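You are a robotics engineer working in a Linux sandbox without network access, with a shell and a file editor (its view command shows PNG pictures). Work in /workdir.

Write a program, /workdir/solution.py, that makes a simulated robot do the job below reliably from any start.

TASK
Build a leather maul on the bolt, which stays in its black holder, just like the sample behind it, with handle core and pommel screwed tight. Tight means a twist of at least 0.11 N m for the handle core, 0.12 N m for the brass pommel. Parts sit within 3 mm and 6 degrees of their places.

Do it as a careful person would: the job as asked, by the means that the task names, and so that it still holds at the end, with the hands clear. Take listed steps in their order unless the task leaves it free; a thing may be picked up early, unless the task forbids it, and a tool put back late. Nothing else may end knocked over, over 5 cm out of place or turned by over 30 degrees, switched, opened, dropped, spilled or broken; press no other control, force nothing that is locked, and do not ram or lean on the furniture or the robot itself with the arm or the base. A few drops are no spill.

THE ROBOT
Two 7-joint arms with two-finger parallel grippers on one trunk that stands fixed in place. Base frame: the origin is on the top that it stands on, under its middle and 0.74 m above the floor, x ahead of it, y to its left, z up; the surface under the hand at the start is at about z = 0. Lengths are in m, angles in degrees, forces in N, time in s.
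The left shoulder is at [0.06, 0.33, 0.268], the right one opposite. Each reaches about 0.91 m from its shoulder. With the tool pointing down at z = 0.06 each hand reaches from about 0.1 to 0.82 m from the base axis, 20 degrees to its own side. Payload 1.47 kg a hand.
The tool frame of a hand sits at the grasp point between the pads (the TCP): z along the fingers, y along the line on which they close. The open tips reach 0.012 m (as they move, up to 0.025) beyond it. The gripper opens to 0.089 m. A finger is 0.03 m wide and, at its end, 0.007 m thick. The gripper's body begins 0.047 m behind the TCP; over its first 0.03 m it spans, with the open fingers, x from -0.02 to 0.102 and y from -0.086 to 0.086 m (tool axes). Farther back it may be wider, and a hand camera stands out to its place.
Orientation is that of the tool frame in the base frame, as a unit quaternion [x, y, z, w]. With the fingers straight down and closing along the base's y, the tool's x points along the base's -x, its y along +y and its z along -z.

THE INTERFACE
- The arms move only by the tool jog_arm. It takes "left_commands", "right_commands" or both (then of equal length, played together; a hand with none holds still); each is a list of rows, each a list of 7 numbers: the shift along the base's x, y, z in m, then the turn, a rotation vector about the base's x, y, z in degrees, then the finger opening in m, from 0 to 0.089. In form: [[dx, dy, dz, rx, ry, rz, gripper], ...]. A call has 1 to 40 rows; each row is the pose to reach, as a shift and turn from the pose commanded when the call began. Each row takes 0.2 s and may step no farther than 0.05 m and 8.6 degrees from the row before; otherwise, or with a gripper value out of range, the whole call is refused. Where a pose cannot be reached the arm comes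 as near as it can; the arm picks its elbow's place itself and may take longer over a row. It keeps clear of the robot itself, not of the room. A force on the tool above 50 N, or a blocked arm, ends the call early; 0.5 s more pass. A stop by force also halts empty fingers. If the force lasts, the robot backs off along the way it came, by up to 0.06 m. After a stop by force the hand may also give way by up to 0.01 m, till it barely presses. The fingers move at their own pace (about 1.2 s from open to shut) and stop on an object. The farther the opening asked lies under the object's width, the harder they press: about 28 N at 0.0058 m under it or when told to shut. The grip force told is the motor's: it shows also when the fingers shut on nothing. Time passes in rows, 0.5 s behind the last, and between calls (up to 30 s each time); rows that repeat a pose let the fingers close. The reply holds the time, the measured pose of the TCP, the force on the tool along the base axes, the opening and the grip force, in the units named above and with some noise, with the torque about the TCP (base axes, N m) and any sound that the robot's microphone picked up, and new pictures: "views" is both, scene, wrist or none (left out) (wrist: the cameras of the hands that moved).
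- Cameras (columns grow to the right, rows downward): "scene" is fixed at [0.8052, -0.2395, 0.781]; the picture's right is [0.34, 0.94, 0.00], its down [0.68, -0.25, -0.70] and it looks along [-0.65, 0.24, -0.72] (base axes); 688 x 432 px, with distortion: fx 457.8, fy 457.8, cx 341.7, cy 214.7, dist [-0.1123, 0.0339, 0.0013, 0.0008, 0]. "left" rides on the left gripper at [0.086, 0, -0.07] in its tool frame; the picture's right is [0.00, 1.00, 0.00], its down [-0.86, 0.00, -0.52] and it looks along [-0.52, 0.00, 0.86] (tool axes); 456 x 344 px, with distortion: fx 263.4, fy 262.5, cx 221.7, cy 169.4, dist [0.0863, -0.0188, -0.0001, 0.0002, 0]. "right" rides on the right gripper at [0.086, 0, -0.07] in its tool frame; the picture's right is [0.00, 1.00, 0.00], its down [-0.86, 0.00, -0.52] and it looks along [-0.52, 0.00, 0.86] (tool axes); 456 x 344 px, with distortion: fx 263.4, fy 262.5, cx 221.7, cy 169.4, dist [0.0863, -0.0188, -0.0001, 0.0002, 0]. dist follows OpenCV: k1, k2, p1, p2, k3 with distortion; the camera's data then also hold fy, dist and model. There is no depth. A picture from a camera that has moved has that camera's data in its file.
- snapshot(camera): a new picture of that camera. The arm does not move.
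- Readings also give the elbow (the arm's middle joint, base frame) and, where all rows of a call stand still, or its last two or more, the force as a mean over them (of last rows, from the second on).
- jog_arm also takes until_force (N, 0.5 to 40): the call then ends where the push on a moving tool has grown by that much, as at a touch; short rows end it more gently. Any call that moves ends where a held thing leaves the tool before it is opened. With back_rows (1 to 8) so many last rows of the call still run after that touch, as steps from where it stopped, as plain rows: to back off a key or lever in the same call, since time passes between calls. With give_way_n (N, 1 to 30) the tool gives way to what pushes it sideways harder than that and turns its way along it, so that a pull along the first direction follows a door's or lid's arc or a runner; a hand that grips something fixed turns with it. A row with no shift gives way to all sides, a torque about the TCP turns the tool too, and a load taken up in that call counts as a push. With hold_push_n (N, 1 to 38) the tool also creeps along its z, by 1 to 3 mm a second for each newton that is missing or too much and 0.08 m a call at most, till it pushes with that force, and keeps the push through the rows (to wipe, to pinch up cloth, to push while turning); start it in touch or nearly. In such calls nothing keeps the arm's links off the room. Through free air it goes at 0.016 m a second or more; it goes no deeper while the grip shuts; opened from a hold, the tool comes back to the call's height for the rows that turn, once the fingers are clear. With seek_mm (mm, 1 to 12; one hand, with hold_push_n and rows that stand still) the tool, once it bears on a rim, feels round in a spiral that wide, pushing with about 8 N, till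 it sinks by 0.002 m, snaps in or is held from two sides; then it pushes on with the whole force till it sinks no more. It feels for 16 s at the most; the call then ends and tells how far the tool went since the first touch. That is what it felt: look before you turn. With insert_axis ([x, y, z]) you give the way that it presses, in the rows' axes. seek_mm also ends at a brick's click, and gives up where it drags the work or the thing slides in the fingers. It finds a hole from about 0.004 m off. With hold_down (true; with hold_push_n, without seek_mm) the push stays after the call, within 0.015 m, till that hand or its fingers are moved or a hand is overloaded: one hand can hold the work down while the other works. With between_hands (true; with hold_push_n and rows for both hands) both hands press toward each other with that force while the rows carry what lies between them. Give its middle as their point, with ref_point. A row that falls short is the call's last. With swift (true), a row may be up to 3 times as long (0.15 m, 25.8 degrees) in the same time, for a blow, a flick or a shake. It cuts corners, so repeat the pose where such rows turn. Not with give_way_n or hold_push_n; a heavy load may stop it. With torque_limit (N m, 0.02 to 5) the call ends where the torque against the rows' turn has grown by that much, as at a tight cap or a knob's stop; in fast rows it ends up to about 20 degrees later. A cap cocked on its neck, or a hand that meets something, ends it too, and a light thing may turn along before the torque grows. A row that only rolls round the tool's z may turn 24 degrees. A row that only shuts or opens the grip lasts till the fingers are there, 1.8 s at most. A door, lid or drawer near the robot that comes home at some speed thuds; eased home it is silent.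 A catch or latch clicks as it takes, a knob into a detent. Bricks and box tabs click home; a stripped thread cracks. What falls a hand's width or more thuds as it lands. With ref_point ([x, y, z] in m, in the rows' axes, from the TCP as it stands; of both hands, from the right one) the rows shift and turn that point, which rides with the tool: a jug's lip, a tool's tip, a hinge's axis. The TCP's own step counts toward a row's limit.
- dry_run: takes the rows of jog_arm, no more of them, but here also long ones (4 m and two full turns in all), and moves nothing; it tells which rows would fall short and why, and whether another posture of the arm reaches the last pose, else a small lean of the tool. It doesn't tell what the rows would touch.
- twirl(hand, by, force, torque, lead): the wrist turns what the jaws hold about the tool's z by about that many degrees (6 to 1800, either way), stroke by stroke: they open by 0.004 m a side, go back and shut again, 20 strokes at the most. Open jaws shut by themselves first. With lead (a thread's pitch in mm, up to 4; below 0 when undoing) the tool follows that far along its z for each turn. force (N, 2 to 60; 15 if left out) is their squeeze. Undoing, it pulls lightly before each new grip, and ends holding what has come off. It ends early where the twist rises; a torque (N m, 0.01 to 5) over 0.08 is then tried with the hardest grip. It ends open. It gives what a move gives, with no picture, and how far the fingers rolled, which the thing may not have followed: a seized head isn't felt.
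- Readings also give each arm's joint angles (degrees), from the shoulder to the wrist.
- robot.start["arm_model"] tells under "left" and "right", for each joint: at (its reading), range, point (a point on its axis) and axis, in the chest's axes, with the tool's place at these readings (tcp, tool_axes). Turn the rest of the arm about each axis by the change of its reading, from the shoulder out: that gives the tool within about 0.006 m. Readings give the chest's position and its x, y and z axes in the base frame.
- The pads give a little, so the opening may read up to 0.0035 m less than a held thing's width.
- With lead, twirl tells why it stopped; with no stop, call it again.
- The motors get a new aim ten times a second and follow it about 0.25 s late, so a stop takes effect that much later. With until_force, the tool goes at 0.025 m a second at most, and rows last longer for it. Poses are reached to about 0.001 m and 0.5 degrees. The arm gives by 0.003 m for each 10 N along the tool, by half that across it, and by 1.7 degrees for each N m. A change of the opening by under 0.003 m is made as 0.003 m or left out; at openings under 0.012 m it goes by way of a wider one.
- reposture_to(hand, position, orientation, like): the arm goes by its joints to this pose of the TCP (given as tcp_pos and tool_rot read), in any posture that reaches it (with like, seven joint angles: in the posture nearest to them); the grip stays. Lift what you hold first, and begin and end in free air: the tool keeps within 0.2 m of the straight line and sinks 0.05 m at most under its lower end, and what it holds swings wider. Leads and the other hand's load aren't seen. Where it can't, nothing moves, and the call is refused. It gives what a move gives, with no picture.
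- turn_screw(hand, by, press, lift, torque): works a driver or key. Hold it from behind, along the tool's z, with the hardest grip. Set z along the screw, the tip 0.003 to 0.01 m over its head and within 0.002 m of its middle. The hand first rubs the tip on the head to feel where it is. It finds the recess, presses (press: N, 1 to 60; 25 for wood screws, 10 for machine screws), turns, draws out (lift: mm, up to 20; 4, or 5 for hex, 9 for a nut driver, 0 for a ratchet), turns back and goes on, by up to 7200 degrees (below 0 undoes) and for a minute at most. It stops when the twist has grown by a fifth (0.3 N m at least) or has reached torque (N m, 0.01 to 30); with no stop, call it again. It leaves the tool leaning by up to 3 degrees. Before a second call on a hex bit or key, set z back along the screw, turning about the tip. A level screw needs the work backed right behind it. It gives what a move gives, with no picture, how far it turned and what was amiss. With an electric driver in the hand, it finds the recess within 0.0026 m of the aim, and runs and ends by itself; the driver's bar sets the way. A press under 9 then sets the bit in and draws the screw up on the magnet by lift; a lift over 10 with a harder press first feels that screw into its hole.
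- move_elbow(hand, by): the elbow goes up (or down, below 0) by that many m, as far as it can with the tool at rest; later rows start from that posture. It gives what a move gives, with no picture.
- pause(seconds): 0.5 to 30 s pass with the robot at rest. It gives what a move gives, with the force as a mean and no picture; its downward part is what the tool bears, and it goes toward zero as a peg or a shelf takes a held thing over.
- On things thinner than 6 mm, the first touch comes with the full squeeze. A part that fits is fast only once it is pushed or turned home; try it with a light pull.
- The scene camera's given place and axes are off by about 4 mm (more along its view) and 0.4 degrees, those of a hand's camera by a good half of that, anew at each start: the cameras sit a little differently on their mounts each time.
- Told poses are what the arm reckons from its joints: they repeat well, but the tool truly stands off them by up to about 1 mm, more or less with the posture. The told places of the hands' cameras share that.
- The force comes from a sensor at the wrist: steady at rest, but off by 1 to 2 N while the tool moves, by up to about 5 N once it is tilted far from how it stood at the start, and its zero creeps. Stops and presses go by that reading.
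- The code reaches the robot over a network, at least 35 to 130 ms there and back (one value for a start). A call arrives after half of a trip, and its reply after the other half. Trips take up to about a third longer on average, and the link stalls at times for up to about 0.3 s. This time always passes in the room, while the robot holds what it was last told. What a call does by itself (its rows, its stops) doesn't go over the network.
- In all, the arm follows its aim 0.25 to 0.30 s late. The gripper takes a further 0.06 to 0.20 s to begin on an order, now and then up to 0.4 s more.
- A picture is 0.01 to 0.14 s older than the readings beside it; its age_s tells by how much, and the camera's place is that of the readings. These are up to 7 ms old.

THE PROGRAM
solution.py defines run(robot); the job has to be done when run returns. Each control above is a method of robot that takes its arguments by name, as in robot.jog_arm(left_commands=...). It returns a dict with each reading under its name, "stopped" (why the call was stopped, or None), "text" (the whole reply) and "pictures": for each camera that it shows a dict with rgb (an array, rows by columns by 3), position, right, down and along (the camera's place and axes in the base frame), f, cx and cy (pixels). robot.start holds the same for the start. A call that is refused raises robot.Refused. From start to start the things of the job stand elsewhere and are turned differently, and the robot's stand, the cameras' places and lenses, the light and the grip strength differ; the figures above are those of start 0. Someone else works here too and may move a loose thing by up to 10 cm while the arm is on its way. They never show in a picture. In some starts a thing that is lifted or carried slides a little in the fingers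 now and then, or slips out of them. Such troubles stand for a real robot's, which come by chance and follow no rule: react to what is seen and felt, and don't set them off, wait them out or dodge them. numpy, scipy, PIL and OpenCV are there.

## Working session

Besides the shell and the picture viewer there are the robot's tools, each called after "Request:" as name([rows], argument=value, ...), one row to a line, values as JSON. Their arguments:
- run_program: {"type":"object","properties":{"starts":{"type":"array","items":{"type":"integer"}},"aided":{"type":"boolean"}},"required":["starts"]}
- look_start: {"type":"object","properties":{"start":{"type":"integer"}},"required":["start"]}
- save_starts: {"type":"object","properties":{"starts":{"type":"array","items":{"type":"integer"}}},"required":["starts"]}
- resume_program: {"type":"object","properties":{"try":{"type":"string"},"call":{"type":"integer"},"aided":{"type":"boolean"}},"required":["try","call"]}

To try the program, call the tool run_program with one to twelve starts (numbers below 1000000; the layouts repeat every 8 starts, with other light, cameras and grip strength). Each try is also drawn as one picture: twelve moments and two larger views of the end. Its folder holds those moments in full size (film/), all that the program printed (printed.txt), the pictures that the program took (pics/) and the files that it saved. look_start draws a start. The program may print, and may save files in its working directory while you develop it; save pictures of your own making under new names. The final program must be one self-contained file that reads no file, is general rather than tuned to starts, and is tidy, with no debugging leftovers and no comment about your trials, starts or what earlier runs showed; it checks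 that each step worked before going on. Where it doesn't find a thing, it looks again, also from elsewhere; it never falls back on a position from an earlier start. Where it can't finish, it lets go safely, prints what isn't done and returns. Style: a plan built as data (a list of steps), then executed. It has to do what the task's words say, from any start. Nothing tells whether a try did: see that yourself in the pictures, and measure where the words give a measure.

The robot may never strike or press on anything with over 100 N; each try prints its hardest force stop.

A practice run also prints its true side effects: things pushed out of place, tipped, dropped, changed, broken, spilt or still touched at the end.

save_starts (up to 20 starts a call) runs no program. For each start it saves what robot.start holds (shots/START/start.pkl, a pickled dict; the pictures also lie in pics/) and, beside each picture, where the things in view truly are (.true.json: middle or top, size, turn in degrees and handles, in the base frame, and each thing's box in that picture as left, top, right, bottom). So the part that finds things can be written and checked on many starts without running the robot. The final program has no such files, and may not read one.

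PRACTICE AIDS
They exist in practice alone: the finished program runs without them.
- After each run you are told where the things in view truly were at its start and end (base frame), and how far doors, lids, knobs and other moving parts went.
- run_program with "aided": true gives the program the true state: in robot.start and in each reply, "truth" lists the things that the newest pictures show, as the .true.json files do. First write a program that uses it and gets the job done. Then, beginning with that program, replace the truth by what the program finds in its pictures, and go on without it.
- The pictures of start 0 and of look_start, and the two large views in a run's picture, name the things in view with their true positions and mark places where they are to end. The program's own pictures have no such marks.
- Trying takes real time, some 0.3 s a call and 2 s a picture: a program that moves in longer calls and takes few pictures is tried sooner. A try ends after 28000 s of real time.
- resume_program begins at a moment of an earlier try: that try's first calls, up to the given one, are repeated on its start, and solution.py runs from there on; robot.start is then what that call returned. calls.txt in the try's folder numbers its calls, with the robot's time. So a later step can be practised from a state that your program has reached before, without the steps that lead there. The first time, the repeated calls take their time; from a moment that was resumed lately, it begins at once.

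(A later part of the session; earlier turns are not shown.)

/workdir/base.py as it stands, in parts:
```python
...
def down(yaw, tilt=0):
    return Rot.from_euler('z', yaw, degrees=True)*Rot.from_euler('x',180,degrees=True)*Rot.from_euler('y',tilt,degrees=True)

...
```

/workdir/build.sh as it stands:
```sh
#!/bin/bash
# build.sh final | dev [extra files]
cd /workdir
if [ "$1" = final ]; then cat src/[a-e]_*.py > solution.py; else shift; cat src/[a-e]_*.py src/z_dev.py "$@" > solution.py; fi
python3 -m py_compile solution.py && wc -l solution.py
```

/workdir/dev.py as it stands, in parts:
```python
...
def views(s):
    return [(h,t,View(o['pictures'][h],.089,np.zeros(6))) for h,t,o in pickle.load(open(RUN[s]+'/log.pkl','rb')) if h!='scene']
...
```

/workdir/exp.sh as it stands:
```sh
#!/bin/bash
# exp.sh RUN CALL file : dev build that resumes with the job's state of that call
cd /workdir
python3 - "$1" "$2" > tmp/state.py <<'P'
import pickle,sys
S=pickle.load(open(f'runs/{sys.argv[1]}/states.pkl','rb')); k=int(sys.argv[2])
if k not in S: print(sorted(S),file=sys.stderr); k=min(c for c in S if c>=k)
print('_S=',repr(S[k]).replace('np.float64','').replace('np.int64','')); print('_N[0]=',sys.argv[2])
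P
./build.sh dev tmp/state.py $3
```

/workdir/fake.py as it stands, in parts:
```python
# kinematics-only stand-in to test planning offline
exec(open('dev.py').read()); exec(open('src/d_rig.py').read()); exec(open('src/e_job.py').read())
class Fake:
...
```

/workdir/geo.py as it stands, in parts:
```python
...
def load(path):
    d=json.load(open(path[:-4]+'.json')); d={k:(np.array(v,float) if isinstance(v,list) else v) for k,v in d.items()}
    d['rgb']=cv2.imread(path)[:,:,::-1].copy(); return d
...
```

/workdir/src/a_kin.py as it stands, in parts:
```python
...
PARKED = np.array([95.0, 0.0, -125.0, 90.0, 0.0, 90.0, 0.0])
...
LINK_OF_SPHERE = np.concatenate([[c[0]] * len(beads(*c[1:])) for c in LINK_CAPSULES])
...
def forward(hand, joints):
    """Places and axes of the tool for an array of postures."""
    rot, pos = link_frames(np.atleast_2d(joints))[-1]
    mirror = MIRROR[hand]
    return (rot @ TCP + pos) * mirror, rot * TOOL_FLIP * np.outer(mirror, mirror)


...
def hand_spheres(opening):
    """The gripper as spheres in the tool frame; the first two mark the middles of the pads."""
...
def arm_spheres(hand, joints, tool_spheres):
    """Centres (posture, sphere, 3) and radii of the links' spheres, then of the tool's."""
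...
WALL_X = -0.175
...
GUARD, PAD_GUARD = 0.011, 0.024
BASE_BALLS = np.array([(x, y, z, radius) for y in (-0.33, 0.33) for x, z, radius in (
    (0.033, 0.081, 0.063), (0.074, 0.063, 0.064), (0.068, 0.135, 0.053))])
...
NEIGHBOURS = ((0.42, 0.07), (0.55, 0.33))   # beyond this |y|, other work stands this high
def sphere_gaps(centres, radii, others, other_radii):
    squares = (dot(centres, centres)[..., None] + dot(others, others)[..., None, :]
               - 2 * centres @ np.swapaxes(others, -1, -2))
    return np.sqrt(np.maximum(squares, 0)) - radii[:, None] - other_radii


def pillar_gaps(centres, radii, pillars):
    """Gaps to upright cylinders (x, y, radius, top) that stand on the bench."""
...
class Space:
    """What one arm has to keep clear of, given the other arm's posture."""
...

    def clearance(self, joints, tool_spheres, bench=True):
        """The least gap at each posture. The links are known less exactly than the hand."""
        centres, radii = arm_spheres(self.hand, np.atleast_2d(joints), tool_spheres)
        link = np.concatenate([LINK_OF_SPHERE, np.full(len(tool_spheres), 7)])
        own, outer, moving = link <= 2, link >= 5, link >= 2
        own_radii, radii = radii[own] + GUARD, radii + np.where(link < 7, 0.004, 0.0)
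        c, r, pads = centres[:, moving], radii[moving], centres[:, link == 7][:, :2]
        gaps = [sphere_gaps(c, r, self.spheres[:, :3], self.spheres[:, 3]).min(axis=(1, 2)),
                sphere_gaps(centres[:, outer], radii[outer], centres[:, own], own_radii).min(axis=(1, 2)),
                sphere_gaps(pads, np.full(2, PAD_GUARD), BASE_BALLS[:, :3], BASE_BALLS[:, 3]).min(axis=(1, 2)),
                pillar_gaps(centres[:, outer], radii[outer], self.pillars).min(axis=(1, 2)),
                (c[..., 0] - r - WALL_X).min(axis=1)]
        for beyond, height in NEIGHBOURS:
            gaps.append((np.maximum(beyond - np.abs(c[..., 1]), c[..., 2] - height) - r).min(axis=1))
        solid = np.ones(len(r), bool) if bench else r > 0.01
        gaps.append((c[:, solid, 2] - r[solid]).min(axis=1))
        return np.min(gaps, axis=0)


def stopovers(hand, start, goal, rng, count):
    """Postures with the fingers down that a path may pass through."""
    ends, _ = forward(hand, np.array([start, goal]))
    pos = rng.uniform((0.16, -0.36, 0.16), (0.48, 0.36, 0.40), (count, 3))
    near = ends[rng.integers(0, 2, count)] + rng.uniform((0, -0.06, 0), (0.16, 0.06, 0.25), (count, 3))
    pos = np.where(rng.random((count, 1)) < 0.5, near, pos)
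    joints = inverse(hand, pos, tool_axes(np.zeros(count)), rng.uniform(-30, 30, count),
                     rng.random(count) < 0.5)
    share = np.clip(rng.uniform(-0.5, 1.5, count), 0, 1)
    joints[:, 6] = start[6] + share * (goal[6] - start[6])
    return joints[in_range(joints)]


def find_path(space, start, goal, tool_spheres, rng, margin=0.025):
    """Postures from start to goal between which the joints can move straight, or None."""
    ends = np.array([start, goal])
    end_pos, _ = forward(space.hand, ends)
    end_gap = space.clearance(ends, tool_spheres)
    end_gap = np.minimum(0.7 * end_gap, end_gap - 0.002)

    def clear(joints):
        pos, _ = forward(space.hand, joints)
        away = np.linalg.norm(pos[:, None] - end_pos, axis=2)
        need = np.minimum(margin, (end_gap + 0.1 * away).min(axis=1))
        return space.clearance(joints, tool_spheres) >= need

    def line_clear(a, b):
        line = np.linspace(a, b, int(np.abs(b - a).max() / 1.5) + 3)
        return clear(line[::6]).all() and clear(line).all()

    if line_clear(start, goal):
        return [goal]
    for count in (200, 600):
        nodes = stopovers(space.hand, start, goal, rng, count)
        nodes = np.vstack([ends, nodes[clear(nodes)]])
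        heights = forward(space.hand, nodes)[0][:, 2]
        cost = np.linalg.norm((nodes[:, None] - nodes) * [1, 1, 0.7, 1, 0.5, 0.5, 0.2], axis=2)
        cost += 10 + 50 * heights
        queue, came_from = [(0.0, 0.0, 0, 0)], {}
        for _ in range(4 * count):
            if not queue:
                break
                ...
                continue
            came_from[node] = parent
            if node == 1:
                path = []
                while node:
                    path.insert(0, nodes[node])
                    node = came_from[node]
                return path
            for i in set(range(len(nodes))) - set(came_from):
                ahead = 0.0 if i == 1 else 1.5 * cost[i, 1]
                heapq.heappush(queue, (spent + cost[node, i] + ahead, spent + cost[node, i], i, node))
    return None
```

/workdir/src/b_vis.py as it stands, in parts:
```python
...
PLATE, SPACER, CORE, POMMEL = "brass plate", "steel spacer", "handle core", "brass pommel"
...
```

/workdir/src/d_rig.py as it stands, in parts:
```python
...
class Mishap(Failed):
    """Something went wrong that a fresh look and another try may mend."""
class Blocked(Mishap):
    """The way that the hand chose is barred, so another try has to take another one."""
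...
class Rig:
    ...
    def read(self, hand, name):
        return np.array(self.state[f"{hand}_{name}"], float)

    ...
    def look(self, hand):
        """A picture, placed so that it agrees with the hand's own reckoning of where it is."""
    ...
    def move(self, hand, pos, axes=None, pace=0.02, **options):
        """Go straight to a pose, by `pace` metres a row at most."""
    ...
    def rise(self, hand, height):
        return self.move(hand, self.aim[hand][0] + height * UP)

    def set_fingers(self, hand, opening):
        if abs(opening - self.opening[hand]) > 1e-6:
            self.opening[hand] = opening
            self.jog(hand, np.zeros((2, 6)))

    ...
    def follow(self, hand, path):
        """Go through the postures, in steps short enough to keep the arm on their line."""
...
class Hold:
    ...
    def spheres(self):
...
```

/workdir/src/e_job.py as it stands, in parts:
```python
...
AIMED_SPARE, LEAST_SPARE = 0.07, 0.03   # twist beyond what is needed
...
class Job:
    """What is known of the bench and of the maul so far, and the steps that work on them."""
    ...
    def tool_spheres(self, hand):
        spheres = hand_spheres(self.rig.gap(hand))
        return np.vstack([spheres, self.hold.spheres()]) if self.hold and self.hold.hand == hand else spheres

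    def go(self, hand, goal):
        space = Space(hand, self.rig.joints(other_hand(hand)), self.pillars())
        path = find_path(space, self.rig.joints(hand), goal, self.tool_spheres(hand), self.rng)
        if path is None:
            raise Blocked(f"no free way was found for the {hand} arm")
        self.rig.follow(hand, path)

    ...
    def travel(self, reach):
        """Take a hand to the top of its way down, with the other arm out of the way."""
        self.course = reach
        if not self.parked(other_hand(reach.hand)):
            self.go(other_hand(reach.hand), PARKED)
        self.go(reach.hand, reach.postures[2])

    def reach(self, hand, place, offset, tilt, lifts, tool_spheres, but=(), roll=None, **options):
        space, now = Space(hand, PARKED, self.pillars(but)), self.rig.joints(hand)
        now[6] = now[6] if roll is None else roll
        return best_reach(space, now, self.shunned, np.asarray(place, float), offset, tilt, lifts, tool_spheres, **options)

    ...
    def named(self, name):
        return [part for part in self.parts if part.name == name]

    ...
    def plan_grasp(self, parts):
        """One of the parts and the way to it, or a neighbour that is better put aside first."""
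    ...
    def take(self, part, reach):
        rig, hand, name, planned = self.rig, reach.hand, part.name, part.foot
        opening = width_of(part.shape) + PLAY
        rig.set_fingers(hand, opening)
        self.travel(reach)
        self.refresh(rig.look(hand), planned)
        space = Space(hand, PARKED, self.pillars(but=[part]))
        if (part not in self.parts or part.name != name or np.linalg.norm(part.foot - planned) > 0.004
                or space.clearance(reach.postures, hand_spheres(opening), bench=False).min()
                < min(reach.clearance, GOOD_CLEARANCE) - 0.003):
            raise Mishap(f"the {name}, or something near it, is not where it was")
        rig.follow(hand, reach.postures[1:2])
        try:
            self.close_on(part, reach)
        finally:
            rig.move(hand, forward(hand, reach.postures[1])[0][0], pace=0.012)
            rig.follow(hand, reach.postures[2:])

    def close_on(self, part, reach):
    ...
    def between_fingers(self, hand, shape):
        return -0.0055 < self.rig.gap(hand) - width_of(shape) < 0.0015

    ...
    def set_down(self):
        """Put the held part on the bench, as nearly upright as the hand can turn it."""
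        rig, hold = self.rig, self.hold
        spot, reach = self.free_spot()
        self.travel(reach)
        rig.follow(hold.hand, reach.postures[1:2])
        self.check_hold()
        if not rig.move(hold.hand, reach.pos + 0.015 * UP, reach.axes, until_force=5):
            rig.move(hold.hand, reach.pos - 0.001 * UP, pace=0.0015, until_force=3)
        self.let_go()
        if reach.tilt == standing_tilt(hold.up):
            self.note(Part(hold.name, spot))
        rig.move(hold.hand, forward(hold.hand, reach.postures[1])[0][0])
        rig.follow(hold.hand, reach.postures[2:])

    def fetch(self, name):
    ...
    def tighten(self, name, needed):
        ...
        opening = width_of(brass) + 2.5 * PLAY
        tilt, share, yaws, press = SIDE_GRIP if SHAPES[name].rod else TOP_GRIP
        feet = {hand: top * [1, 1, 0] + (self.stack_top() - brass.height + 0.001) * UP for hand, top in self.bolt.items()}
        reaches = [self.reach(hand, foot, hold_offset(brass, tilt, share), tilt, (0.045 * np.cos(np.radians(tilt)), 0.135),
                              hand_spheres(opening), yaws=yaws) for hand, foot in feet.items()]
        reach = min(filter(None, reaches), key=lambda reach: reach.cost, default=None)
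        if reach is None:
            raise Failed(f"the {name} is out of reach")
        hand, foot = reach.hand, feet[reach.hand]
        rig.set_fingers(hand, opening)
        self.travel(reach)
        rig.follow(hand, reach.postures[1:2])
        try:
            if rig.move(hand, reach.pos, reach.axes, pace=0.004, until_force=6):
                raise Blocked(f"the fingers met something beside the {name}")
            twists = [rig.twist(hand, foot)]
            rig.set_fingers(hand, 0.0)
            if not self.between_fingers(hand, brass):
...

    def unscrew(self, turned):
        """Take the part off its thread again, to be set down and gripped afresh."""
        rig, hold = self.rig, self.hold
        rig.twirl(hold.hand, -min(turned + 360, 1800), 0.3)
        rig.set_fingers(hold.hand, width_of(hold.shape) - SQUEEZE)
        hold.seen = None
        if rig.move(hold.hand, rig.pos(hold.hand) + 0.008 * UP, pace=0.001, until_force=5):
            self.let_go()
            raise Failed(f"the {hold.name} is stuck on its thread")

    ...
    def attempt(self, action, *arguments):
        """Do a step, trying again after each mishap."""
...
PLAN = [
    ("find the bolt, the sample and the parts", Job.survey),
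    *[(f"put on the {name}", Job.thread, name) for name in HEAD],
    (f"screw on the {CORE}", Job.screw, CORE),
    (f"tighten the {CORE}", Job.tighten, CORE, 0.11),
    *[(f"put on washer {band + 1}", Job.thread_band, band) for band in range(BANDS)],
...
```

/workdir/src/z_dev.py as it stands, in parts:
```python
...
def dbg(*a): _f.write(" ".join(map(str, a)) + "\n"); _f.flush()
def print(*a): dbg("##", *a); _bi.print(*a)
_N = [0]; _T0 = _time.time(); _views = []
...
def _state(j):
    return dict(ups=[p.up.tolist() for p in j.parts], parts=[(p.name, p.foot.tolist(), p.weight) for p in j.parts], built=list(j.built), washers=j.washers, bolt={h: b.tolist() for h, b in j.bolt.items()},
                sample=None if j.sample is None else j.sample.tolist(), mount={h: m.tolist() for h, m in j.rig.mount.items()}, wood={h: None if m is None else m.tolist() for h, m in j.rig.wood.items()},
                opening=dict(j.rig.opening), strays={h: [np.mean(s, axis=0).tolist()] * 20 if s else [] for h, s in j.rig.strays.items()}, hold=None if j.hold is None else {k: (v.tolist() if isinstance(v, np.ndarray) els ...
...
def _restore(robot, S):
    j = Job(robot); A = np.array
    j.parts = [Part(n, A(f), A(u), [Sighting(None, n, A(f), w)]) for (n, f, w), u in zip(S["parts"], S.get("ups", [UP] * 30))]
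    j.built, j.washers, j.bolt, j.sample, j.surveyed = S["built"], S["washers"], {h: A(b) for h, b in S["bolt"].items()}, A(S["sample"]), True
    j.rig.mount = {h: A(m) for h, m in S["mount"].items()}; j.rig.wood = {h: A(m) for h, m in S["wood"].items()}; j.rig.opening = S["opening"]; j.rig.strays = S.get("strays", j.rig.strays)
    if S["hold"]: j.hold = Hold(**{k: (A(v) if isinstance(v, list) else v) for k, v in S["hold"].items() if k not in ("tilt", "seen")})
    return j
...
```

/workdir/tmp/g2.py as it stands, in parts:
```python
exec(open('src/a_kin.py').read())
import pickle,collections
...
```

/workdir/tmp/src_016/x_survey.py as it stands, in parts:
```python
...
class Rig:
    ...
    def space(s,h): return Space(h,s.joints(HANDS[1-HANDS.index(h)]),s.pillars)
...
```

View /workdir/tmp/h.png

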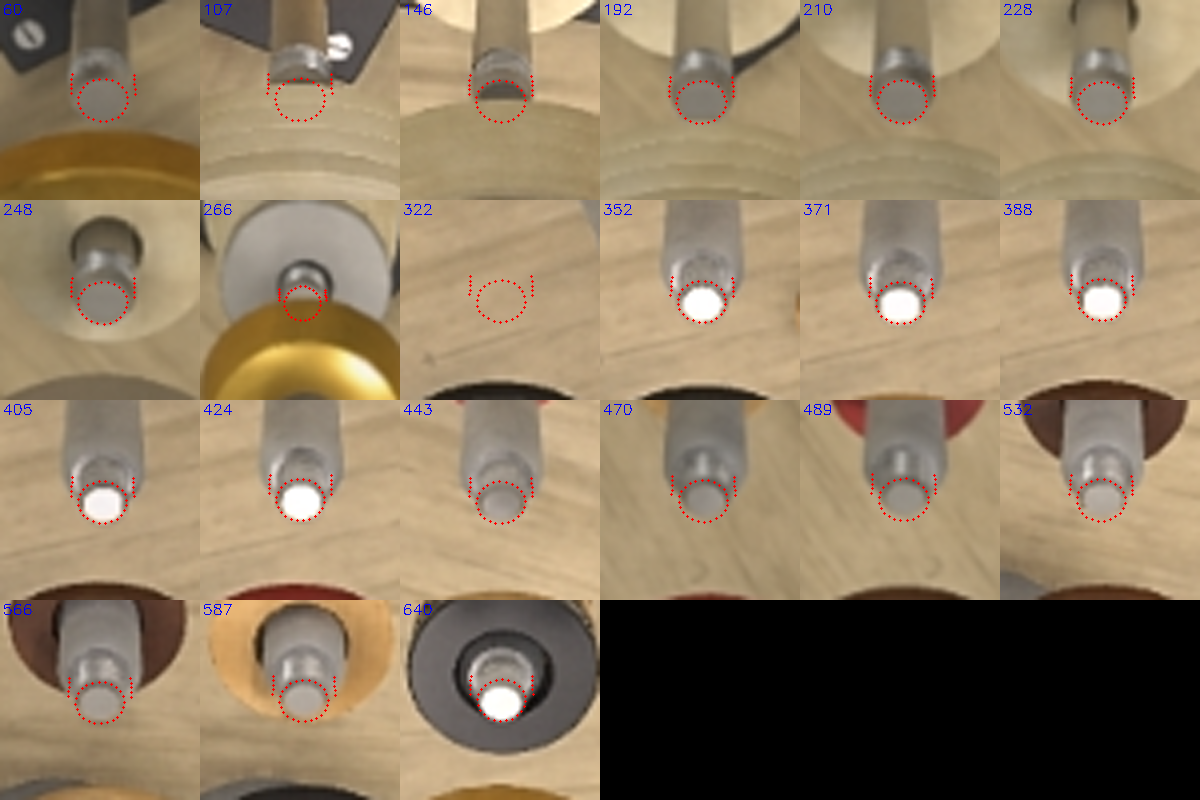

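```bash
cd /workdir && python3 - <<'P'
import pickle,numpy as np,cv2
V=pickle.load(open('runs/027_start35/views.pkl','rb'))
ims=[v['pic']['rgb'] for v in V if v['n'] in (322,352)]
print([(v['n'],v['by'],v['pic'].get('age_s')) for v in V if 300<v['n']<356])
cv2.imwrite('tmp/h.png',cv2.resize(np.hstack(ims),None,fx=1.4,fy=1.4)[...,::-1])
P
grep -A50 "===== tighten handle" runs/027_start35/dbg.txt | grep -v twist | cut -c1-135 | sed -n '8,38p'
```

```text
[(311, 'take', 0.041), (313, 'close_on', 0.041), (317, 'close_on', 0.035), (322, 'over_rod', 0.035), (339, 'take', 0.037), (341, 'close_on', 0.028), (345, 'close_on', 0.043), (352, 'over_rod', 0.048)]
282 591.5 repos r [434.5 -43.4 388.8] [140 -30 -78  89 -30  97  -2] F [-0.5 -0.7  0. ] T [120 -50   0] g 66.1/0 {dq: 2} 
283 593.3 repos r [369.9 -33.  286.8] [142 -55 -84 100 -15  94 -48] F [-1.6 -0.5 -1.7] T [130 -20 -70] g 66.1/0 {dq: 0} 
284 595.0 repos r [278.2 -14.3 264.6] [144 -80 -90 110   0  91 -94] F [-1.  -0.3 -2.6] T [140 320 -80] g 66.1/0 {dq: 0} 
285 596.3 repos r [278.4 -14.6 137.7] [ 149  -77 -108  110   -2   87 -111] F [-1.5 -0.3 -2.5] T [130 280 -70] g 66.1/0 {dq: 2} 
286 599.4 jog_a r [236.7  -3.2 130.5] [ 148  -77 -108  118   -3   80 -110] F [-0.7 -0.4 -2.9] T [160 370 -70] g 66.1/0 {until_force: 6,
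287 601.1 jog_a r [236.8  -3.2 130.5] [ 148  -77 -108  118   -3   80 -110] F [-0.7 -0.3 -2.8] T [150 360 -60] g 66.1/0 {n: 5, d: [0.0, 
288 603.0 jog_a r [236.1  -2.5 130.4] [ 148  -77 -108  118   -3   79 -110] F [-0.9 -0.8 -2.4] T [ 160  290 -100] g 35.3/25 {n: 2, d: [0
289 603.9 jog_a r [236.   -2.4 130.4] [ 148  -77 -108  117   -3   80 -110] F [-0.8 -2.4  7.8] T [ 70 380 -80] g 35.3/25 {n: 1, d: [0.0,
290 605.5 jog_a r [235.7  -2.7 130.3] [ 146  -77 -108  119   -2   78 -110] F [-0.7 -2.4  8.1] T [ 60 420  20] g 35.3/25 {n: 5, d: [-0.1
291 607.2 jog_a r [236.1  -3.3 130.3] [ 145  -76 -108  121   -2   75 -111] F [-0.9 -2.6  7.9] T [110 490 -80] g 35.0/25 {n: 5, d: [-0.1
292 608.9 jog_a r [235.7  -3.4 130.3] [ 143  -76 -108  123   -1   73 -111] F [-0.9 -2.5  7.5] T [170 460  60] g 35.0/24 {n: 5, d: [-0.1
293 610.6 jog_a r [235.   -4.  130.2] [ 141  -76 -107  125   -1   71 -111] F [-1.4 -0.2  7. ] T [310 440  10] g 35.0/24 {n: 5, d: [-0.1
294 612.3 jog_a r [234.8  -3.9 130.3] [ 140  -76 -107  126   -1   69 -110] F [-2.1 -0.6  7.5] T [300 460  10] g 34.6/24 {n: 5, d: [-0.1
295 614.0 jog_a r [234.   -4.4 130.2] [ 138  -76 -107  129    0   67 -110] F [-2.3  0.5  7.4] T [340 440 -20] g 34.6/24 {n: 5, d: [-0.2
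296 615.7 jog_a r [233.6  -4.3 130.3] [ 137  -76 -107  130    0   65 -110] F [-2.3  0.   7.5] T [370 460  10] g 33.8/23 {n: 5, d: [-0.2
297 617.3 jog_a r [232.9  -5.  130.2] [ 135  -76 -107  132    0   63 -110] F [-2.3  2.5  6.9] T [430 480  80] g 33.8/23 {n: 5, d: [-0.2
298 619.0 jog_a r [232.7  -5.3 130.2] [ 134  -76 -107  134    1   60 -111] F [-1.9  2.3  6.9] T [440 420  60] g 33.8/24 {n: 5, d: [-0.2
299 620.7 jog_a r [232.5  -5.5 130.3] [ 132  -75 -107  136    1   58 -110] F [-1.8  2.4  6.6] T [440 360  80] g 33.8/23 {n: 5, d: [-0.2
300 622.4 jog_a r [232.7  -5.9 130.5] [ 130  -75 -107  138    1   56 -110] F [-1.8  2.4  6.8] T [440 380 110] g 33.8/23 {n: 5, d: [-0.2
301 624.1 jog_a r [232.5  -6.4 130.6] [ 129  -75 -106  140    1   54 -111] F [-1.5  2.1  7.2] T [440 410 140] g 33.8/23 {n: 5, d: [-0.2
302 625.0 jog_a r [232.7  -6.9 130.6] [ 128  -75 -106  140    1   54 -110] F [-2.2  3.  -2.6] T [370 250 100] g 33.8/23 {n: 1, d: [0.0,
303 626.6 jog_a r [234.4  -7.3 130.3] [ 128  -75 -106  140    2   54 -110] F [-0.6 -0.4 -2.7] T [ 300  250 -110] g 67.3/0 {n: 2, d: [0.
304 628.3 jog_a r [234.4  -7.2 130.3] [ 128  -75 -106  140    2   54 -110] F [-0.5 -0.5 -2.7] T [ 310  250 -100] g 67.3/0 {n: 5, d: [0.
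305 630.4 jog_a r [233.9  -7.4 265. ] [120 -71 -85 141  11  59 -98] F [-0.5 -0.6 -3. ] T [ 350  280 -140] g 67.3/0 {n: 7, d: [0.0, 0.0,
===== thread black washer after call 305 real 1171
  grasp black washer [338.1 103.1] right tilt 0 clear 20 [ 57  26   0 118   0  35 -98]
306 634.0 jog_a r [234.1  -7.4 264.9] [120 -71 -85 141  11  59 -98] F [-0.3 -0.2 -2.5] T [290 240 -60] g 44.5/0 {n: 2, d: [0.0, 0.0, 0.
307 636.2 repos r [233.9  14.8 216.9] [127 -44 -74 136  -3  59 -98] F [-1.3 -0.9 -2. ] T [130  50 -60] g 44.5/0 {dq: 1} 
308 637.6 repos r [224.9  44.2 194.9] [135 -19 -64 130 -19  62 -97] F [ -6.8 -22.2   7.3] T [-520    0 -340] g 49.0/12 {dq: 2} 
309 639.4 repos r [290.   80.6 224.7] [ 93  -3 -29 121  -9  57 -98] F [-0.1 -0.6  0.3] T [ 90 -10  10] g 44.5/0 {dq: 2} 
```

View /workdir/tmp/h.png

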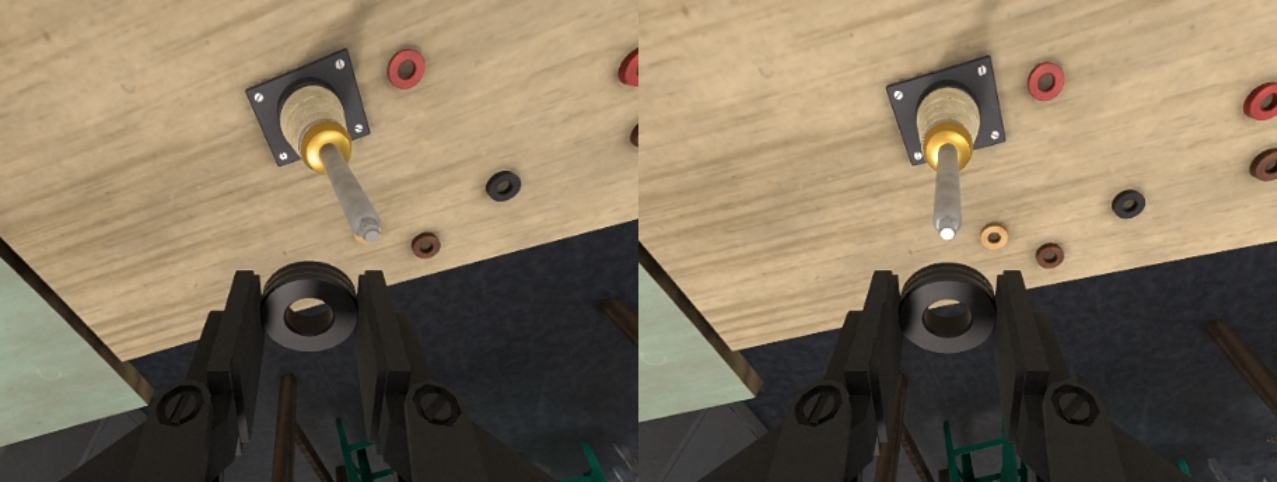

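```bash
cd /workdir && cat > t_p.py <<'P'
import sys,pickle,glob,numpy as np,cv2
src="".join(open(f).read() for f in sorted(glob.glob('src/[a-e]_*.py')))
exec(src)
np.set_printoptions(precision=1,suppress=True,linewidth=200)
W=np.array([[120,-71,-85,141,11,59,-98],[127,-44,-74,136,-3,59,-98],[135,-19,-64,130,-19,62,-97],[93,-3,-29,121,-9,57,-98]],float)
sp=Space('right',PARKED,[(0.225,0,0.007,0.234),(0.225,0,0.019,0.12)])
for a,b in zip(W,W[1:]):
    L=np.linspace(a,b,8); print(sp.clearance(L,hand_spheres(0.0445))*1000)
    p,ax=forward('right',L); print((p*1000).round().astype(int).tolist()); print('tool z',ax[-1][:,2]*10,'y',ax[-1][:,1]*10)
P
python3 t_p.py; grep -A10 "after call 305 " runs/027_start35/dbg.txt | cut -c1-130
echo; for f in runs/02[47]_*/dbg.txt; do python3 - $f <<'P'
import sys,re,numpy as np
for l in open(sys.argv[1]):
    m=re.match(r'(\d+) \S+ repos (\w) .* F \[(.*?)\]',l)
    if m and np.linalg.norm([float(x) for x in m.group(3).split()])>5: print(sys.argv[1][5:16],l[:130].rstrip())
P
done
```

```text
[-63.1 -55.6 -39.5 -18.8   1.5   1.2  -1.8  -5.1]
[[236, -8, 266], [235, -5, 258], [234, -1, 249], [233, 2, 242], [232, 5, 235], [232, 9, 228], [231, 12, 222], [231, 16, 217]]
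tool z [-5.4  3.3 -7.7] y [4.  9.1 1. ]
[ -5.1  -7.5 -10.1 -11.6 -15.1 -20.5 -17.2 -13.3]
[[231, 16, 217], [230, 19, 212], [229, 22, 208], [228, 26, 204], [227, 30, 201], [226, 35, 199], [224, 40, 197], [222, 46, 196]]
tool z [ -0.2  -0.3 -10. ] y [ 0.2 10.  -0.3]
[-13.3  -4.    6.4  17.8  28.1  29.3  29.3  29.3]
[[222, 46, 196], [234, 52, 209], [245, 57, 219], [255, 63, 227], [264, 69, 232], [273, 74, 234], [282, 80, 233], [290, 85, 230]]
tool z [ 1.3  0.3 -9.9] y [2.3 9.7 0.6]
===== thread black washer after call 305 real 1171
  grasp black washer [338.1 103.1] right tilt 0 clear 20 [ 57  26   0 118   0  35 -98]
306 634.0 jog_a r [234.1  -7.4 264.9] [120 -71 -85 141  11  59 -98] F [-0.3 -0.2 -2.5] T [290 240 -60] g 44.5/0 {n: 2, d: [0.0, 0.
307 636.2 repos r [233.9  14.8 216.9] [127 -44 -74 136  -3  59 -98] F [-1.3 -0.9 -2. ] T [130  50 -60] g 44.5/0 {dq: 1} 
308 637.6 repos r [224.9  44.2 194.9] [135 -19 -64 130 -19  62 -97] F [ -6.8 -22.2   7.3] T [-520    0 -340] g 49.0/12 {dq: 2} 
309 639.4 repos r [290.   80.6 224.7] [ 93  -3 -29 121  -9  57 -98] F [-0.1 -0.6  0.3] T [ 90 -10  10] g 44.5/0 {dq: 2} 
310 641.0 repos r [338.2 102.9 161.1] [ 56  12   2 113   0  55 -97] F [-0.6 -0.7 -0.3] T [ 110 -100    0] g 44.5/0 {dq: 1} 
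311 snap right
312 642.6 repos r [337.9 103.2  66.9] [ 55  21   2 118  -1  41 -97] F [-0.6 -0.8 -0.2] T [120 -80  10] g 44.5/0 {dq: 2} 
313 snap right
314 644.1 jog_a r [337.6 104.1  50.5] [ 55  23   2 118  -2  39 -96] F [-0.4 -0.5 -0.5] T [ 80 -60   0] g 44.5/0 {until_force: 6, n

027_start35 308 637.6 repos r [224.9  44.2 194.9] [135 -19 -64 130 -19  62 -97] F [ -6.8 -22.2   7.3] T [-520    0 -340] g 49.0/12 {dq: 2}
```

```bash
cd /workdir && python3 - <<'P'
p='src/a_kin.py'; s=open(p).read()
old=s[s.index("    def clearance(self"):s.index("def stopovers")]
new='''    def gaps(self, joints, tool_spheres, bench=True):
        """The gap at each posture to each obstacle. The links are known less exactly than the hand."""
        centres, radii = arm_spheres(self.hand, np.atleast_2d(joints), tool_spheres)
        link = np.concatenate([LINK_OF_SPHERE, np.full(len(tool_spheres), 7)])
        own, outer, moving = link <= 2, link >= 5, link >= 2
        own_radii, radii = radii[own] + GUARD, radii + np.where(link < 7, 0.004, 0.0)
        c, r, pads = centres[:, moving], radii[moving], centres[:, link == 7][:, :2]
        gaps = [sphere_gaps(c, r, self.spheres[:, :3], self.spheres[:, 3]).min(axis=(1, 2)),
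                sphere_gaps(centres[:, outer], radii[outer], centres[:, own], own_radii).min(axis=(1, 2)),
                sphere_gaps(pads, np.full(2, PAD_GUARD), BASE_BALLS[:, :3], BASE_BALLS[:, 3]).min(axis=(1, 2)),
                (c[..., 0] - r - WALL_X).min(axis=1)]
        for beyond, height in NEIGHBOURS:
            gaps.append((np.maximum(beyond - np.abs(c[..., 1]), c[..., 2] - height) - r).min(axis=1))
        solid = np.ones(len(r), bool) if bench else r > 0.01
        gaps.append((c[:, solid, 2] - r[solid]).min(axis=1))
        return np.column_stack([*gaps, pillar_gaps(centres[:, outer], radii[outer], self.pillars).min(axis=1)])

    def clearance(self, joints, tool_spheres, bench=True):
        return self.gaps(joints, tool_spheres, bench).min(axis=1)


'''
s=s.replace(old,new)
old=s[s.index("def find_path"):s.index("    def line_clear")]
new='''def find_path(space, start, goal, tool_spheres, rng, direct=True, margin=0.025):
    """Postures from start to goal between which the joints can move straight, or None.

    Near an end that has less room than the margin, the path may have as little as that end."""
    ends = np.array([start, goal])
    end_pos, _ = forward(space.hand, ends)
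    end_gaps = space.gaps(ends, tool_spheres)
    end_gaps = np.minimum(end_gaps, np.maximum(end_gaps.min(axis=1, keepdims=True), 0.007))
    end_gaps = np.minimum(0.7 * end_gaps, end_gaps - 0.002)

    def clear(joints):
        pos, _ = forward(space.hand, joints)
        away = np.linalg.norm(pos[:, None] - end_pos, axis=2, keepdims=True)
        need = np.minimum(margin, (end_gaps + 0.1 * away).min(axis=1))
        return (space.gaps(joints, tool_spheres) >= need).all(axis=1)

'''
s=s.replace(old,new)
s=s.replace("    if line_clear(start, goal):\n        return [goal]\n","    if direct and line_clear(start, goal):\n        return [goal]\n")
s=s.replace("            for i in set(range(len(nodes))) - set(came_from):","            for i in set(range(1 if node else 2, len(nodes))) - set(came_from):")
s=s.replace('''    for count in (200, 600):
        nodes = stopovers''','''    for count in (200, 600):
        nodes = stopovers''')
s=s.replace('''                heapq.heappush(queue, (spent + cost[node, i] + ahead, spent + cost[node, i], i, node))
    return None''','''                heapq.heappush(queue, (spent + cost[node, i] + ahead, spent + cost[node, i], i, node))
    return [goal] if line_clear(start, goal) else None''')
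open(p,'w').write(s)
p='src/e_job.py'; s=open(p).read()
s=s.replace("self.tool_spheres(hand), self.rng)","self.tool_spheres(hand), self.rng, direct=not self.shunned)")
open(p,'w').write(s)
P
cat > t_p.py <<'P'
import sys,pickle,glob,numpy as np,cv2,re
src="".join(open(f).read() for f in sorted(glob.glob('src/[a-e]_*.py')))
exec(src)
np.set_printoptions(precision=0,suppress=True,linewidth=200)
for f in sorted(glob.glob('runs/027_*/dbg.txt')):
    L=open(f).read().split('===== tighten handle')[1].split('=====')[0].split('\n')
    Q=[(m.group(1),np.array(m.group(2).split(),float),l) for l in L if (m:=re.match(r'\d+ \S+ jog_a (\w) \[.*?\] \[(.*?)\]',l))]
    h={'r':'right','l':'left'}[Q[-1][0]]
    sp=Space(h,PARKED,[])
    print(f[5:16],h)
    for q in (Q[-19],Q[-2],Q[-1]): print('   ',q[1],sp.gaps(q[1],hand_spheres(0.06))[0,:7]*1000)
P
python3 t_p.py
```

```text
027_start32 right
    [ 148.  -77. -108.  118.   -3.   79. -110.] [ 29. 223. 249. 134. 129.  29.  78.]
    [ 128.  -75. -106.  140.    2.   54. -111.] [ 29. 169. 249. 112.  80. -55.  86.]
    [120. -72. -85. 141.  10.  59. -97.] [ 29. 163. 281. 105. 142. -64. 212.]
027_start33 right
    [ 148.  -77. -108.  118.   -2.   79. -110.] [ 29. 223. 251. 134. 129.  29.  80.]
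    [ 128.  -75. -106.  140.    2.   54. -110.] [ 29. 169. 249. 112.  80. -55.  86.]
    [120. -72. -85. 141.  10.  59. -97.] [ 29. 163. 281. 105. 142. -64. 212.]
027_start34 left
    [ 148.  -77. -108.  117.   -3.   80. -110.] [ 29. 226. 250. 134. 129.  29.  79.]
    [ 168.  -80. -108.   96.   -7.  103. -113.] [ 28. 267. 250. 161. 113.  68.  85.]
    [ 165.  -72.  -97.   96.    4.  108. -103.] [ 28. 263. 280. 157. 142.  65. 212.]
027_start35 right
    [ 148.  -77. -108.  118.   -3.   80. -110.] [ 29. 223. 245. 134. 129.  29.  79.]
    [ 128.  -75. -106.  140.    2.   54. -110.] [ 29. 169. 249. 112.  80. -55.  86.]
    [120. -71. -85. 141.  11.  59. -98.] [ 29. 162. 281. 105. 142. -63. 212.]
027_start36 right
    [ 148.  -77. -108.  118.   -3.   80. -110.] [ 29. 223. 245. 134. 129.  29.  79.]
    [ 128.  -75. -106.  140.    2.   54. -111.] [ 29. 169. 249. 112.  80. -55.  86.]
    [120. -72. -85. 141.  10.  59. -97.] [ 29. 163. 281. 105. 142. -64. 212.]
027_start37 left
    [ 147.  -78. -108.  112.   -3.   81. -110.] [ 29. 236. 271. 133. 123.  24.  79.]
    [ 168.  -82. -109.   88.   -7.  107. -112.] [ 28. 279. 275. 161. 102.  68.  77.]
    [ 165.  -72.  -99.   88.    4.  112. -103.] [ 28. 273. 309. 157. 142.  65. 212.]
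027_start38 left
    [ 148.  -77. -108.  118.   -2.   79. -110.] [ 29. 223. 251. 134. 129.  29.  80.]
    [ 168.  -80. -108.   96.   -7.  103. -113.] [ 28. 267. 250. 161. 113.  68.  85.]
    [ 165.  -71.  -97.   96.    4.  108. -103.] [ 28. 263. 281. 157. 142.  65. 212.]
027_start39 left
    [  -7.   72.   62.   86.    1.  108. -121.] [ 27. 235. 279. 183. 142. 142.  86.]
    [  13.   78.   61.   63.   -9.  131. -127.] [ 28. 227. 275. 160. 120. 193.  85.]
    [  12.   68.   66.   62.    4.  138. -116.] [ 28. 190. 299. 161. 142. 193. 212.]
```

```bash
cd /workdir && python3 - <<'P'
p='src/e_job.py'; s=open(p).read()
old=s[s.index("        hand, foot = reach.hand, feet[reach.hand]\n"):s.index("    def unscrew(self")]
new='''        rig.set_fingers(reach.hand, opening)
        self.travel(reach)
        rig.follow(reach.hand, reach.postures[1:2])
        try:
            if rig.move(reach.hand, reach.pos, reach.axes, pace=0.004, until_force=6):
                raise Blocked(f"the fingers met something beside the {name}")
            twist = self.wring(reach.hand, brass, feet[reach.hand], press, needed + AIMED_SPARE)
        finally:
            self.back_out(reach)
        if twist < needed + LEAST_SPARE:
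            raise Mishap(f"the {name} took a twist of only {twist:.2f} N m")

    def wring(self, hand, shape, middle, press, aim):
        """Grip, swing step by step and let go; tells the hardest twist, less what the open hand reads."""
        rig, opening = self.rig, self.rig.opening[hand]
        twists = [rig.twist(hand, middle)]
        rig.set_fingers(hand, 0.0)
        if self.between_fingers(hand, shape):
            rig.rise(hand, -press)
            while len(twists) < 13 and twists[-1] - twists[0] < aim:
                twists.append(rig.twist(hand, middle, 2.0))
            rig.rise(hand, press)
        rig.set_fingers(hand, opening)
        return np.max(twists - np.linspace(twists[0], rig.twist(hand, middle), len(twists)))

'''
s=s.replace(old,new)
s=s.replace('''        finally:
            rig.move(hand, forward(hand, reach.postures[1])[0][0], pace=0.012)
            rig.follow(hand, reach.postures[2:])
''','''        finally:
            self.back_out(reach)
''')
s=s.replace('''        rig.move(hold.hand, forward(hold.hand, reach.postures[1])[0][0])
        rig.follow(hold.hand, reach.postures[2:])
''','''        self.back_out(reach)
''')
s=s.replace('''    def reach(self, hand, place,''','''    def back_out(self, reach):
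        """Take a hand up again the way that it came down."""
        self.rig.move(reach.hand, forward(reach.hand, reach.postures[1])[0][0], reach.axes, pace=0.012)
        self.rig.follow(reach.hand, reach.postures[2:])

    def reach(self, hand, place,''')
open(p,'w').write(s)
P
./build.sh dev; python3 t_r.py $(cd runs; ls -d 024_* 027_*) | python3 -c "
import sys,re
for l in sys.stdin:
    w=l.split(); print(w[0],[t for t in w[1:] if t[0]=='C' and max(abs(float(x)) for x in re.findall(r'[(,](-?[\d.]+)',t))>1.3])"; cat tp.sh | head -20
```

```text
1774 solution.py
024_start24 []
024_start25 []
024_start26 []
024_start27 []
024_start28 []
024_start29 []
024_start30 []
024_start31 []
027_start32 []
027_start33 []
027_start34 []
027_start35 ['C322r(1.7,-2.9|1)']
027_start36 ['C494r(1.4,-0.1|4)']
027_start37 []
027_start38 []
027_start39 []
export OMP_NUM_THREADS=1 OPENBLAS_NUM_THREADS=1
timeout 560 python3 -u t_p.py 0 1 2 3 > tmp/p1.txt 2>&1 & timeout 560 python3 -u t_p.py 4 5 6 7 > tmp/p2.txt 2>&1; wait; cat tmp/p1.txt tmp/p2.txt | sed -E 's/[a-z0-9 ]{7}\([-0-9,]*\):[lr] t0 c(20|1[0-9]) [0-9]+s; ?//g'
```

```bash
cd /workdir && grep -n "slipped\|=====\|left the tool" runs/016_start22/dbg.txt | cut -c1-110 | tail -12; python3 -c "
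import pickle;S=pickle.load(open('runs/016_start22/states.pkl','rb'));print(sorted(S)); k=sorted(S)[-2]; print(S[k]['hold'],S[k]['built'],S[k]['opening'],len(S[k]['parts']))"; sed -n '134,142p' runs/016_start22/calls.txt
```

```text
47:===== thread brass plate after call 44 real 114
71:===== thread 58 mm rawhide disc after call 62 real 157
95:===== thread 54 mm rawhide disc after call 80 real 191
119:===== thread 50 mm rawhide disc after call 98 real 223
146:===== thread 46 mm rawhide disc after call 118 real 256
156:===== thread 46 mm rawhide disc after call 125 real 264
171:138 223.5 repos l [ 316.1 -100.3  194.4] [ 57   7   2 114  -1  58  57] F [0.1 0.5 0. ] T [-80   0 -10] g 3
172:     > heard: thud | stopped (left hand): the held thing left the tool; the commanded pose is now the meas
173:## the left arm was stopped (left hand): the held thing left the tool; the commanded pose is now the measu
174:===== thread 46 mm rawhide disc after call 138 real 287
177:## the 46 mm rawhide disc has slipped out of the fingers; trying again
178:===== thread 46 mm rawhide disc after call 140 real 289
[44, 62, 80, 98, 118, 125, 138, 140, 200]
None ['brass plate', '58 mm rawhide disc', '54 mm rawhide disc', '50 mm rawhide disc'] {'right': 0.089, 'left': 0.057999999999999996} 15
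134 218.9 s jog_arm
135 219.1 s snapshot
136 220.5 s jog_arm
137 221.6 s reposture_to
138 223.5 s reposture_to
139 224.9 s jog_arm
140 225.0 s snapshot
141 226.7 s reposture_to
142 226.8 s snapshot
```

```bash
cd /workdir && cat > tmp/e4.py <<'P'
def _experiment(robot):
    j = _restore(robot, _S)
    k = 1 + len(j.built)
    for words, *step in PLAN[k:k + 1]:
        j.attempt(*step)
P
./exp.sh 016_start22 140 tmp/e4.py
```

```text
1781 solution.py
```

Request:
resume_program(try="016_start22", call=139)

```text
start 22: the program ran to its end; ended at 379 s after 48 calls; force stops 0; side effects: none; picture: runs/028_start22/film.png
truly, at the start (base frame, m): wide brass plate middle [0.152, -0.214, 0.004], turned 87.0 degrees; largest rawhide disc middle [0.236, -0.132, 0.007], turned 85.0 degrees; large rawhide disc middle [0.073, -0.113, 0.007], turned 77.0 degrees; middling rawhide disc middle [0.224, -0.278, 0.007], turned 89.0 degrees; small rawhide disc middle [0.335, -0.149, 0.007], turned 68.0 degrees; smallest rawhide disc middle [0.262, -0.211, 0.007], turned 86.0 degrees; steel spacer middle [0.324, -0.283, 0.004], turned 86.0 degrees; leather washer middle [0.216, 0.238, 0.005], turned 89.0 degrees; leather washer middle [0.346, 0.127, 0.005], turned 114.0 degrees; leather washer middle [0.146, 0.182, 0.005], turned 91.0 degrees; leather washer middle [0.357, 0.327, 0.005], turned 126.0 degrees; leather washer middle [0.255, 0.114, 0.005], turned 87.0 degrees; leather washer middle [0.077, 0.228, 0.005], turned 78.0 degrees; leather washer middle [0.325, 0.266, 0.005], turned 96.0 degrees; leather washer middle [0.193, 0.31, 0.005], turned 78.0 degrees; leather washer middle [0.345, 0.208, 0.005], turned 68.0 degrees
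truly, at the end (base frame, m): largest rawhide disc middle [0.225, 0.0, 0.037], turned 88.0 degrees; large rawhide disc middle [0.225, 0.0, 0.051], turned 104.0 degrees; middling rawhide disc middle [0.225, 0.0, 0.065], turned 104.0 degrees; small rawhide disc middle [0.226, 0.0, 0.079], turned -136.0 degrees; smallest rawhide disc middle [0.262, -0.211, 0.007], turned 86.0 degrees; steel spacer middle [0.324, -0.283, 0.004], turned 86.0 degrees; leather washer middle [0.216, 0.238, 0.005], turned 89.0 degrees; leather washer middle [0.346, 0.127, 0.005], turned 114.0 degrees; leather washer middle [0.146, 0.182, 0.005], turned 91.0 degrees; leather washer middle [0.357, 0.327, 0.005], turned 126.0 degrees; leather washer middle [0.255, 0.114, 0.005], turned 87.0 degrees; leather washer middle [0.077, 0.228, 0.005], turned 78.0 degrees; leather washer middle [0.325, 0.266, 0.005], turned 96.0 degrees; leather washer middle [0.193, 0.31, 0.005], turned 78.0 degrees; leather washer middle [0.345, 0.208, 0.005], turned 68.0 degrees; leather washer middle [0.118, 0.118, 0.005], turned 124.0 degrees
```

```bash
cd /workdir; grep -v "repos\|snap\|allow a turn about the tool's z of: [^|]*$" runs/028_start22/dbg.txt | cut -c1-200 | head -70
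```

```text
===== thread 46 mm rawhide disc after call 140 real 297
===== search 46 mm rawhide disc after call 140 real 297
  found [('46 mm rawhide disc', [328.0, -99.0, 23.0], [-0.11, -0.98, -0.14])]
  grasp 46 mm rawhide disc [328.3 -99.4] left tilt -30 clear 20 [ 83  45 -23  88   0  75 -34]
151 284.4 jog_a l [ 326.8 -121.9   60.1] [ 82  45 -21  84  -1  79 -33] F [0.  0.3 0.2] T [-80   0 -20] g 58.0/0 {until_force: 6, n: 1, d: [2.0, 10.2, -16.0, 0.0, -0.0, 0.0, 58.0]} 
152 287.0 jog_a l [ 328.2 -108.1   35.7] [ 81  45 -21  88  -2  75 -33] F [-0.2  0.2 -0.1] T [-30 -30 -30] g 58.0/0 {until_force: 6, n: 10, d: [1.5, 13.8, -24.0, 0.0, -0.0, -0.0, 58.0]} 
153 289.2 jog_a l [ 328.2 -108.1   35.4] [ 81  45 -21  88  -2  75 -33] F [ 0.   0.2 -0.1] T [-30  10 -20] g 44.4/23 {n: 2, d: [0.0, 0.0, 0.0, 0.0, 0.0, 0.0, 38.0]} 
155 290.8 jog_a l [ 324.6 -131.4   75.1] [ 81  45 -20  80  -2  82 -33] F [-0.2  0.8 -0.5] T [-110  -30  -40] g 44.4/24 {n: 4, d: [-3.6, -24.0, 40.0, 0.0, -0.0, -0.0, 38.0]} 
  spot [ 330. -130.    0.] tilt 48.0 standing 68 clear 20
160 308.6 jog_a l [ 325.4 -139.2   43.3] [ 97  64 -39  68   0  90 130] F [-0.6  0.7 -0.3] T [ -70  -60 -100] g 44.4/23 {until_force: 5, n: 3, d: [15.7, 33.6, -18.4, -0.0, 0.0, -0.0, 38.0]} 
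161 311.4 jog_a l [ 325.4 -139.3   26.9] [ 96  66 -39  68   1  89 131] F [-0.6  0.7  0.2] T [-110  -60 -120] g 44.4/23 {until_force: 3, n: 11, d: [0.0, 0.0, -16.0, 0.0, 0.0, 0.0, 38.0]} 
162 312.9 jog_a l [ 325.4 -139.3   26.8] [ 96  66 -39  68   1  89 131] F [-0.5  0.9 -0.2] T [ -80  -60 -110] g 58.4/0 {n: 2, d: [0.0, 0.0, 0.0, 0.0, 0.0, 0.0, 58.0]} 
163 314.5 jog_a l [ 309.3 -172.2   61.5] [ 93  69 -38  52   1 100 131] F [-0.5  0.6 -0.3] T [-40 -50 -90] g 58.4/0 {n: 5, d: [-15.7, -33.6, 34.4, 0.0, -0.0, -0.0, 58.0]} 
===== search 46 mm rawhide disc after call 164 real 466
  found [('46 mm rawhide disc', [330.0, -128.0, 0.0], [0.0, 0.0, 1.0])]
  grasp 46 mm rawhide disc [ 330. -128.] left tilt 0 clear 20 [ 59  29   0 114   0  37  64]
176 358.6 jog_a l [ 330.  -128.1   49.1] [ 57  26   2 114  -1  40  65] F [-0.2  0.9  0. ] T [-140  -30  -10] g 58.4/0 {until_force: 6, n: 1, d: [-0.2, -0.8, -16.0, 0.0, 0.0, -0.0, 58.0]} 
177 360.8 jog_a l [ 330.3 -128.5   25. ] [ 57  29   2 114  -1  37  65] F [-0.1  0.5  0.1] T [-80 -10 -10] g 58.4/0 {until_force: 6, n: 8, d: [0.0, 0.0, -24.0, -0.0, -0.0, 0.0, 58.0]} 
178 362.4 jog_a l [ 330.4 -128.5   25.2] [ 57  29   2 114  -1  37  65] F [-0.1  0.5  0.3] T [-80 -10 -20] g 43.7/18 {n: 2, d: [0.0, 0.0, 0.0, 0.0, 0.0, 0.0, 38.0]} 
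180 364.0 jog_a l [ 329.5 -127.6   65.6] [ 57  24   2 114  -1  42  65] F [ 0.   0.2 -0.4] T [-40   0 -30] g 43.7/18 {n: 4, d: [0.2, 0.8, 40.0, 0.0, 0.0, 0.0, 38.0]} 
  slide 0
184 369.4 jog_a l [225.6   0.2 156.1] [ 61 -14   2 144   1  50  63] F [-0.1  0.7 -0.5] T [-120  -10  -10] g 43.7/18 {n: 2, d: [0.0, 0.0, -33.0, 0.0, 0.0, 0.0, 38.0]} 
185 372.6 jog_a l [225.7   0.3 138. ] [ 61 -12   2 145   1  46  63] F [ 0.2  0.5 -0.3] T [-70  40 -10] g 43.7/18 {until_force: 4, n: 13, d: [0.0, 0.0, -18.0, 0.0, 0.0, 0.0, 38.0]} 
  above 0.1
186 375.8 jog_a l [225.7   0.   97.2] [ 60  -6   3 148   1  38  63] F [0.1 0.5 0.3] T [-80  30 -10] g 43.7/18 {until_force: 8, n: 11, d: [0.0, 0.0, -41.5, 0.0, 0.0, 0.0, 38.0]} stopped in row 11 (left
     > left joints allow a turn about the tool's z of: [240.0, -110.0] | stopped in row 11 (left hand): the force on the tool changed by as much as was asked; the commanded pose now lies on the row's 
  above 0.8
187 377.3 jog_a l [225.7   0.   97.1] [ 60  -6   3 148   1  38  63] F [0.1 0.6 0.4] T [-80  20 -10] g 57.5/0 {n: 2, d: [0.0, 0.0, 0.0, 0.0, 0.0, 0.0, 58.0]} 
188 379.1 jog_a l [225.5   0.4 185.3] [ 60 -16   4 141   1  55  62] F [ 0.   0.5 -0.1] T [-70   0 -20] g 57.5/0 {n: 5, d: [0.0, 0.0, 87.6, 0.0, 0.0, 0.0, 58.0]} 
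end real 587
```

```bash
cd /workdir && cat > tmp/e5.py <<'P'
_CASES = [(CORE, 0, 70), ("54 mm rawhide disc", -40, 88), (POMMEL, -20, 70), ("red washer", -20, 70), (POMMEL, -40, 88), (CORE, -10, 60), ("42 mm rawhide disc", -40, 88), (SPACER, -20, 70)]
def _experiment(robot):
    global GRIPS, release_tilts
    j = Job(robot); j.attempt(Job.survey)
    plates = np.array([(240, -314), (148, -208), (261, -299), (215, -314), (123, -228), (309, -315), (152, -214), (198, -220)]) / 1000
    discs = np.array([(234, -114), (416, -108), (412, -109), (320, -258), (244, -123), (285, -132), (236, -132), (400, -220)]) / 1000
    k = int(np.argmin(np.linalg.norm(plates - j.named(PLATE)[0].foot[:2], axis=1) + np.linalg.norm(discs - j.named("58 mm rawhide disc")[0].foot[:2], axis=1)))
    name, t0, t1 = _CASES[k]; print("case", k, name)
    j.attempt(Job.fetch, name)
    if t0:
        j.attempt(Job.set_down)
        g, GRIPS = GRIPS, [(t0, 0.5)]
        j.attempt(lambda j: j.take(*j.plan_grasp(j.named(name)[:1])))
        GRIPS = g
    r, release_tilts = release_tilts, lambda shape, standing: [t1]
    j.attempt(Job.set_down)
    release_tilts = r
    dbg("===== LAID after call", _N[0]); _STATES[_N[0]] = _state(j)
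    try:
        j.attempt(Job.fetch, name); print("fetched")
        j.attempt(Job.set_down)
        j.rig.look(j.course.hand)
    except Failed as e: print("FAILED", e)
P
./build.sh dev tmp/e5.py
```

```text
1797 solution.py
```

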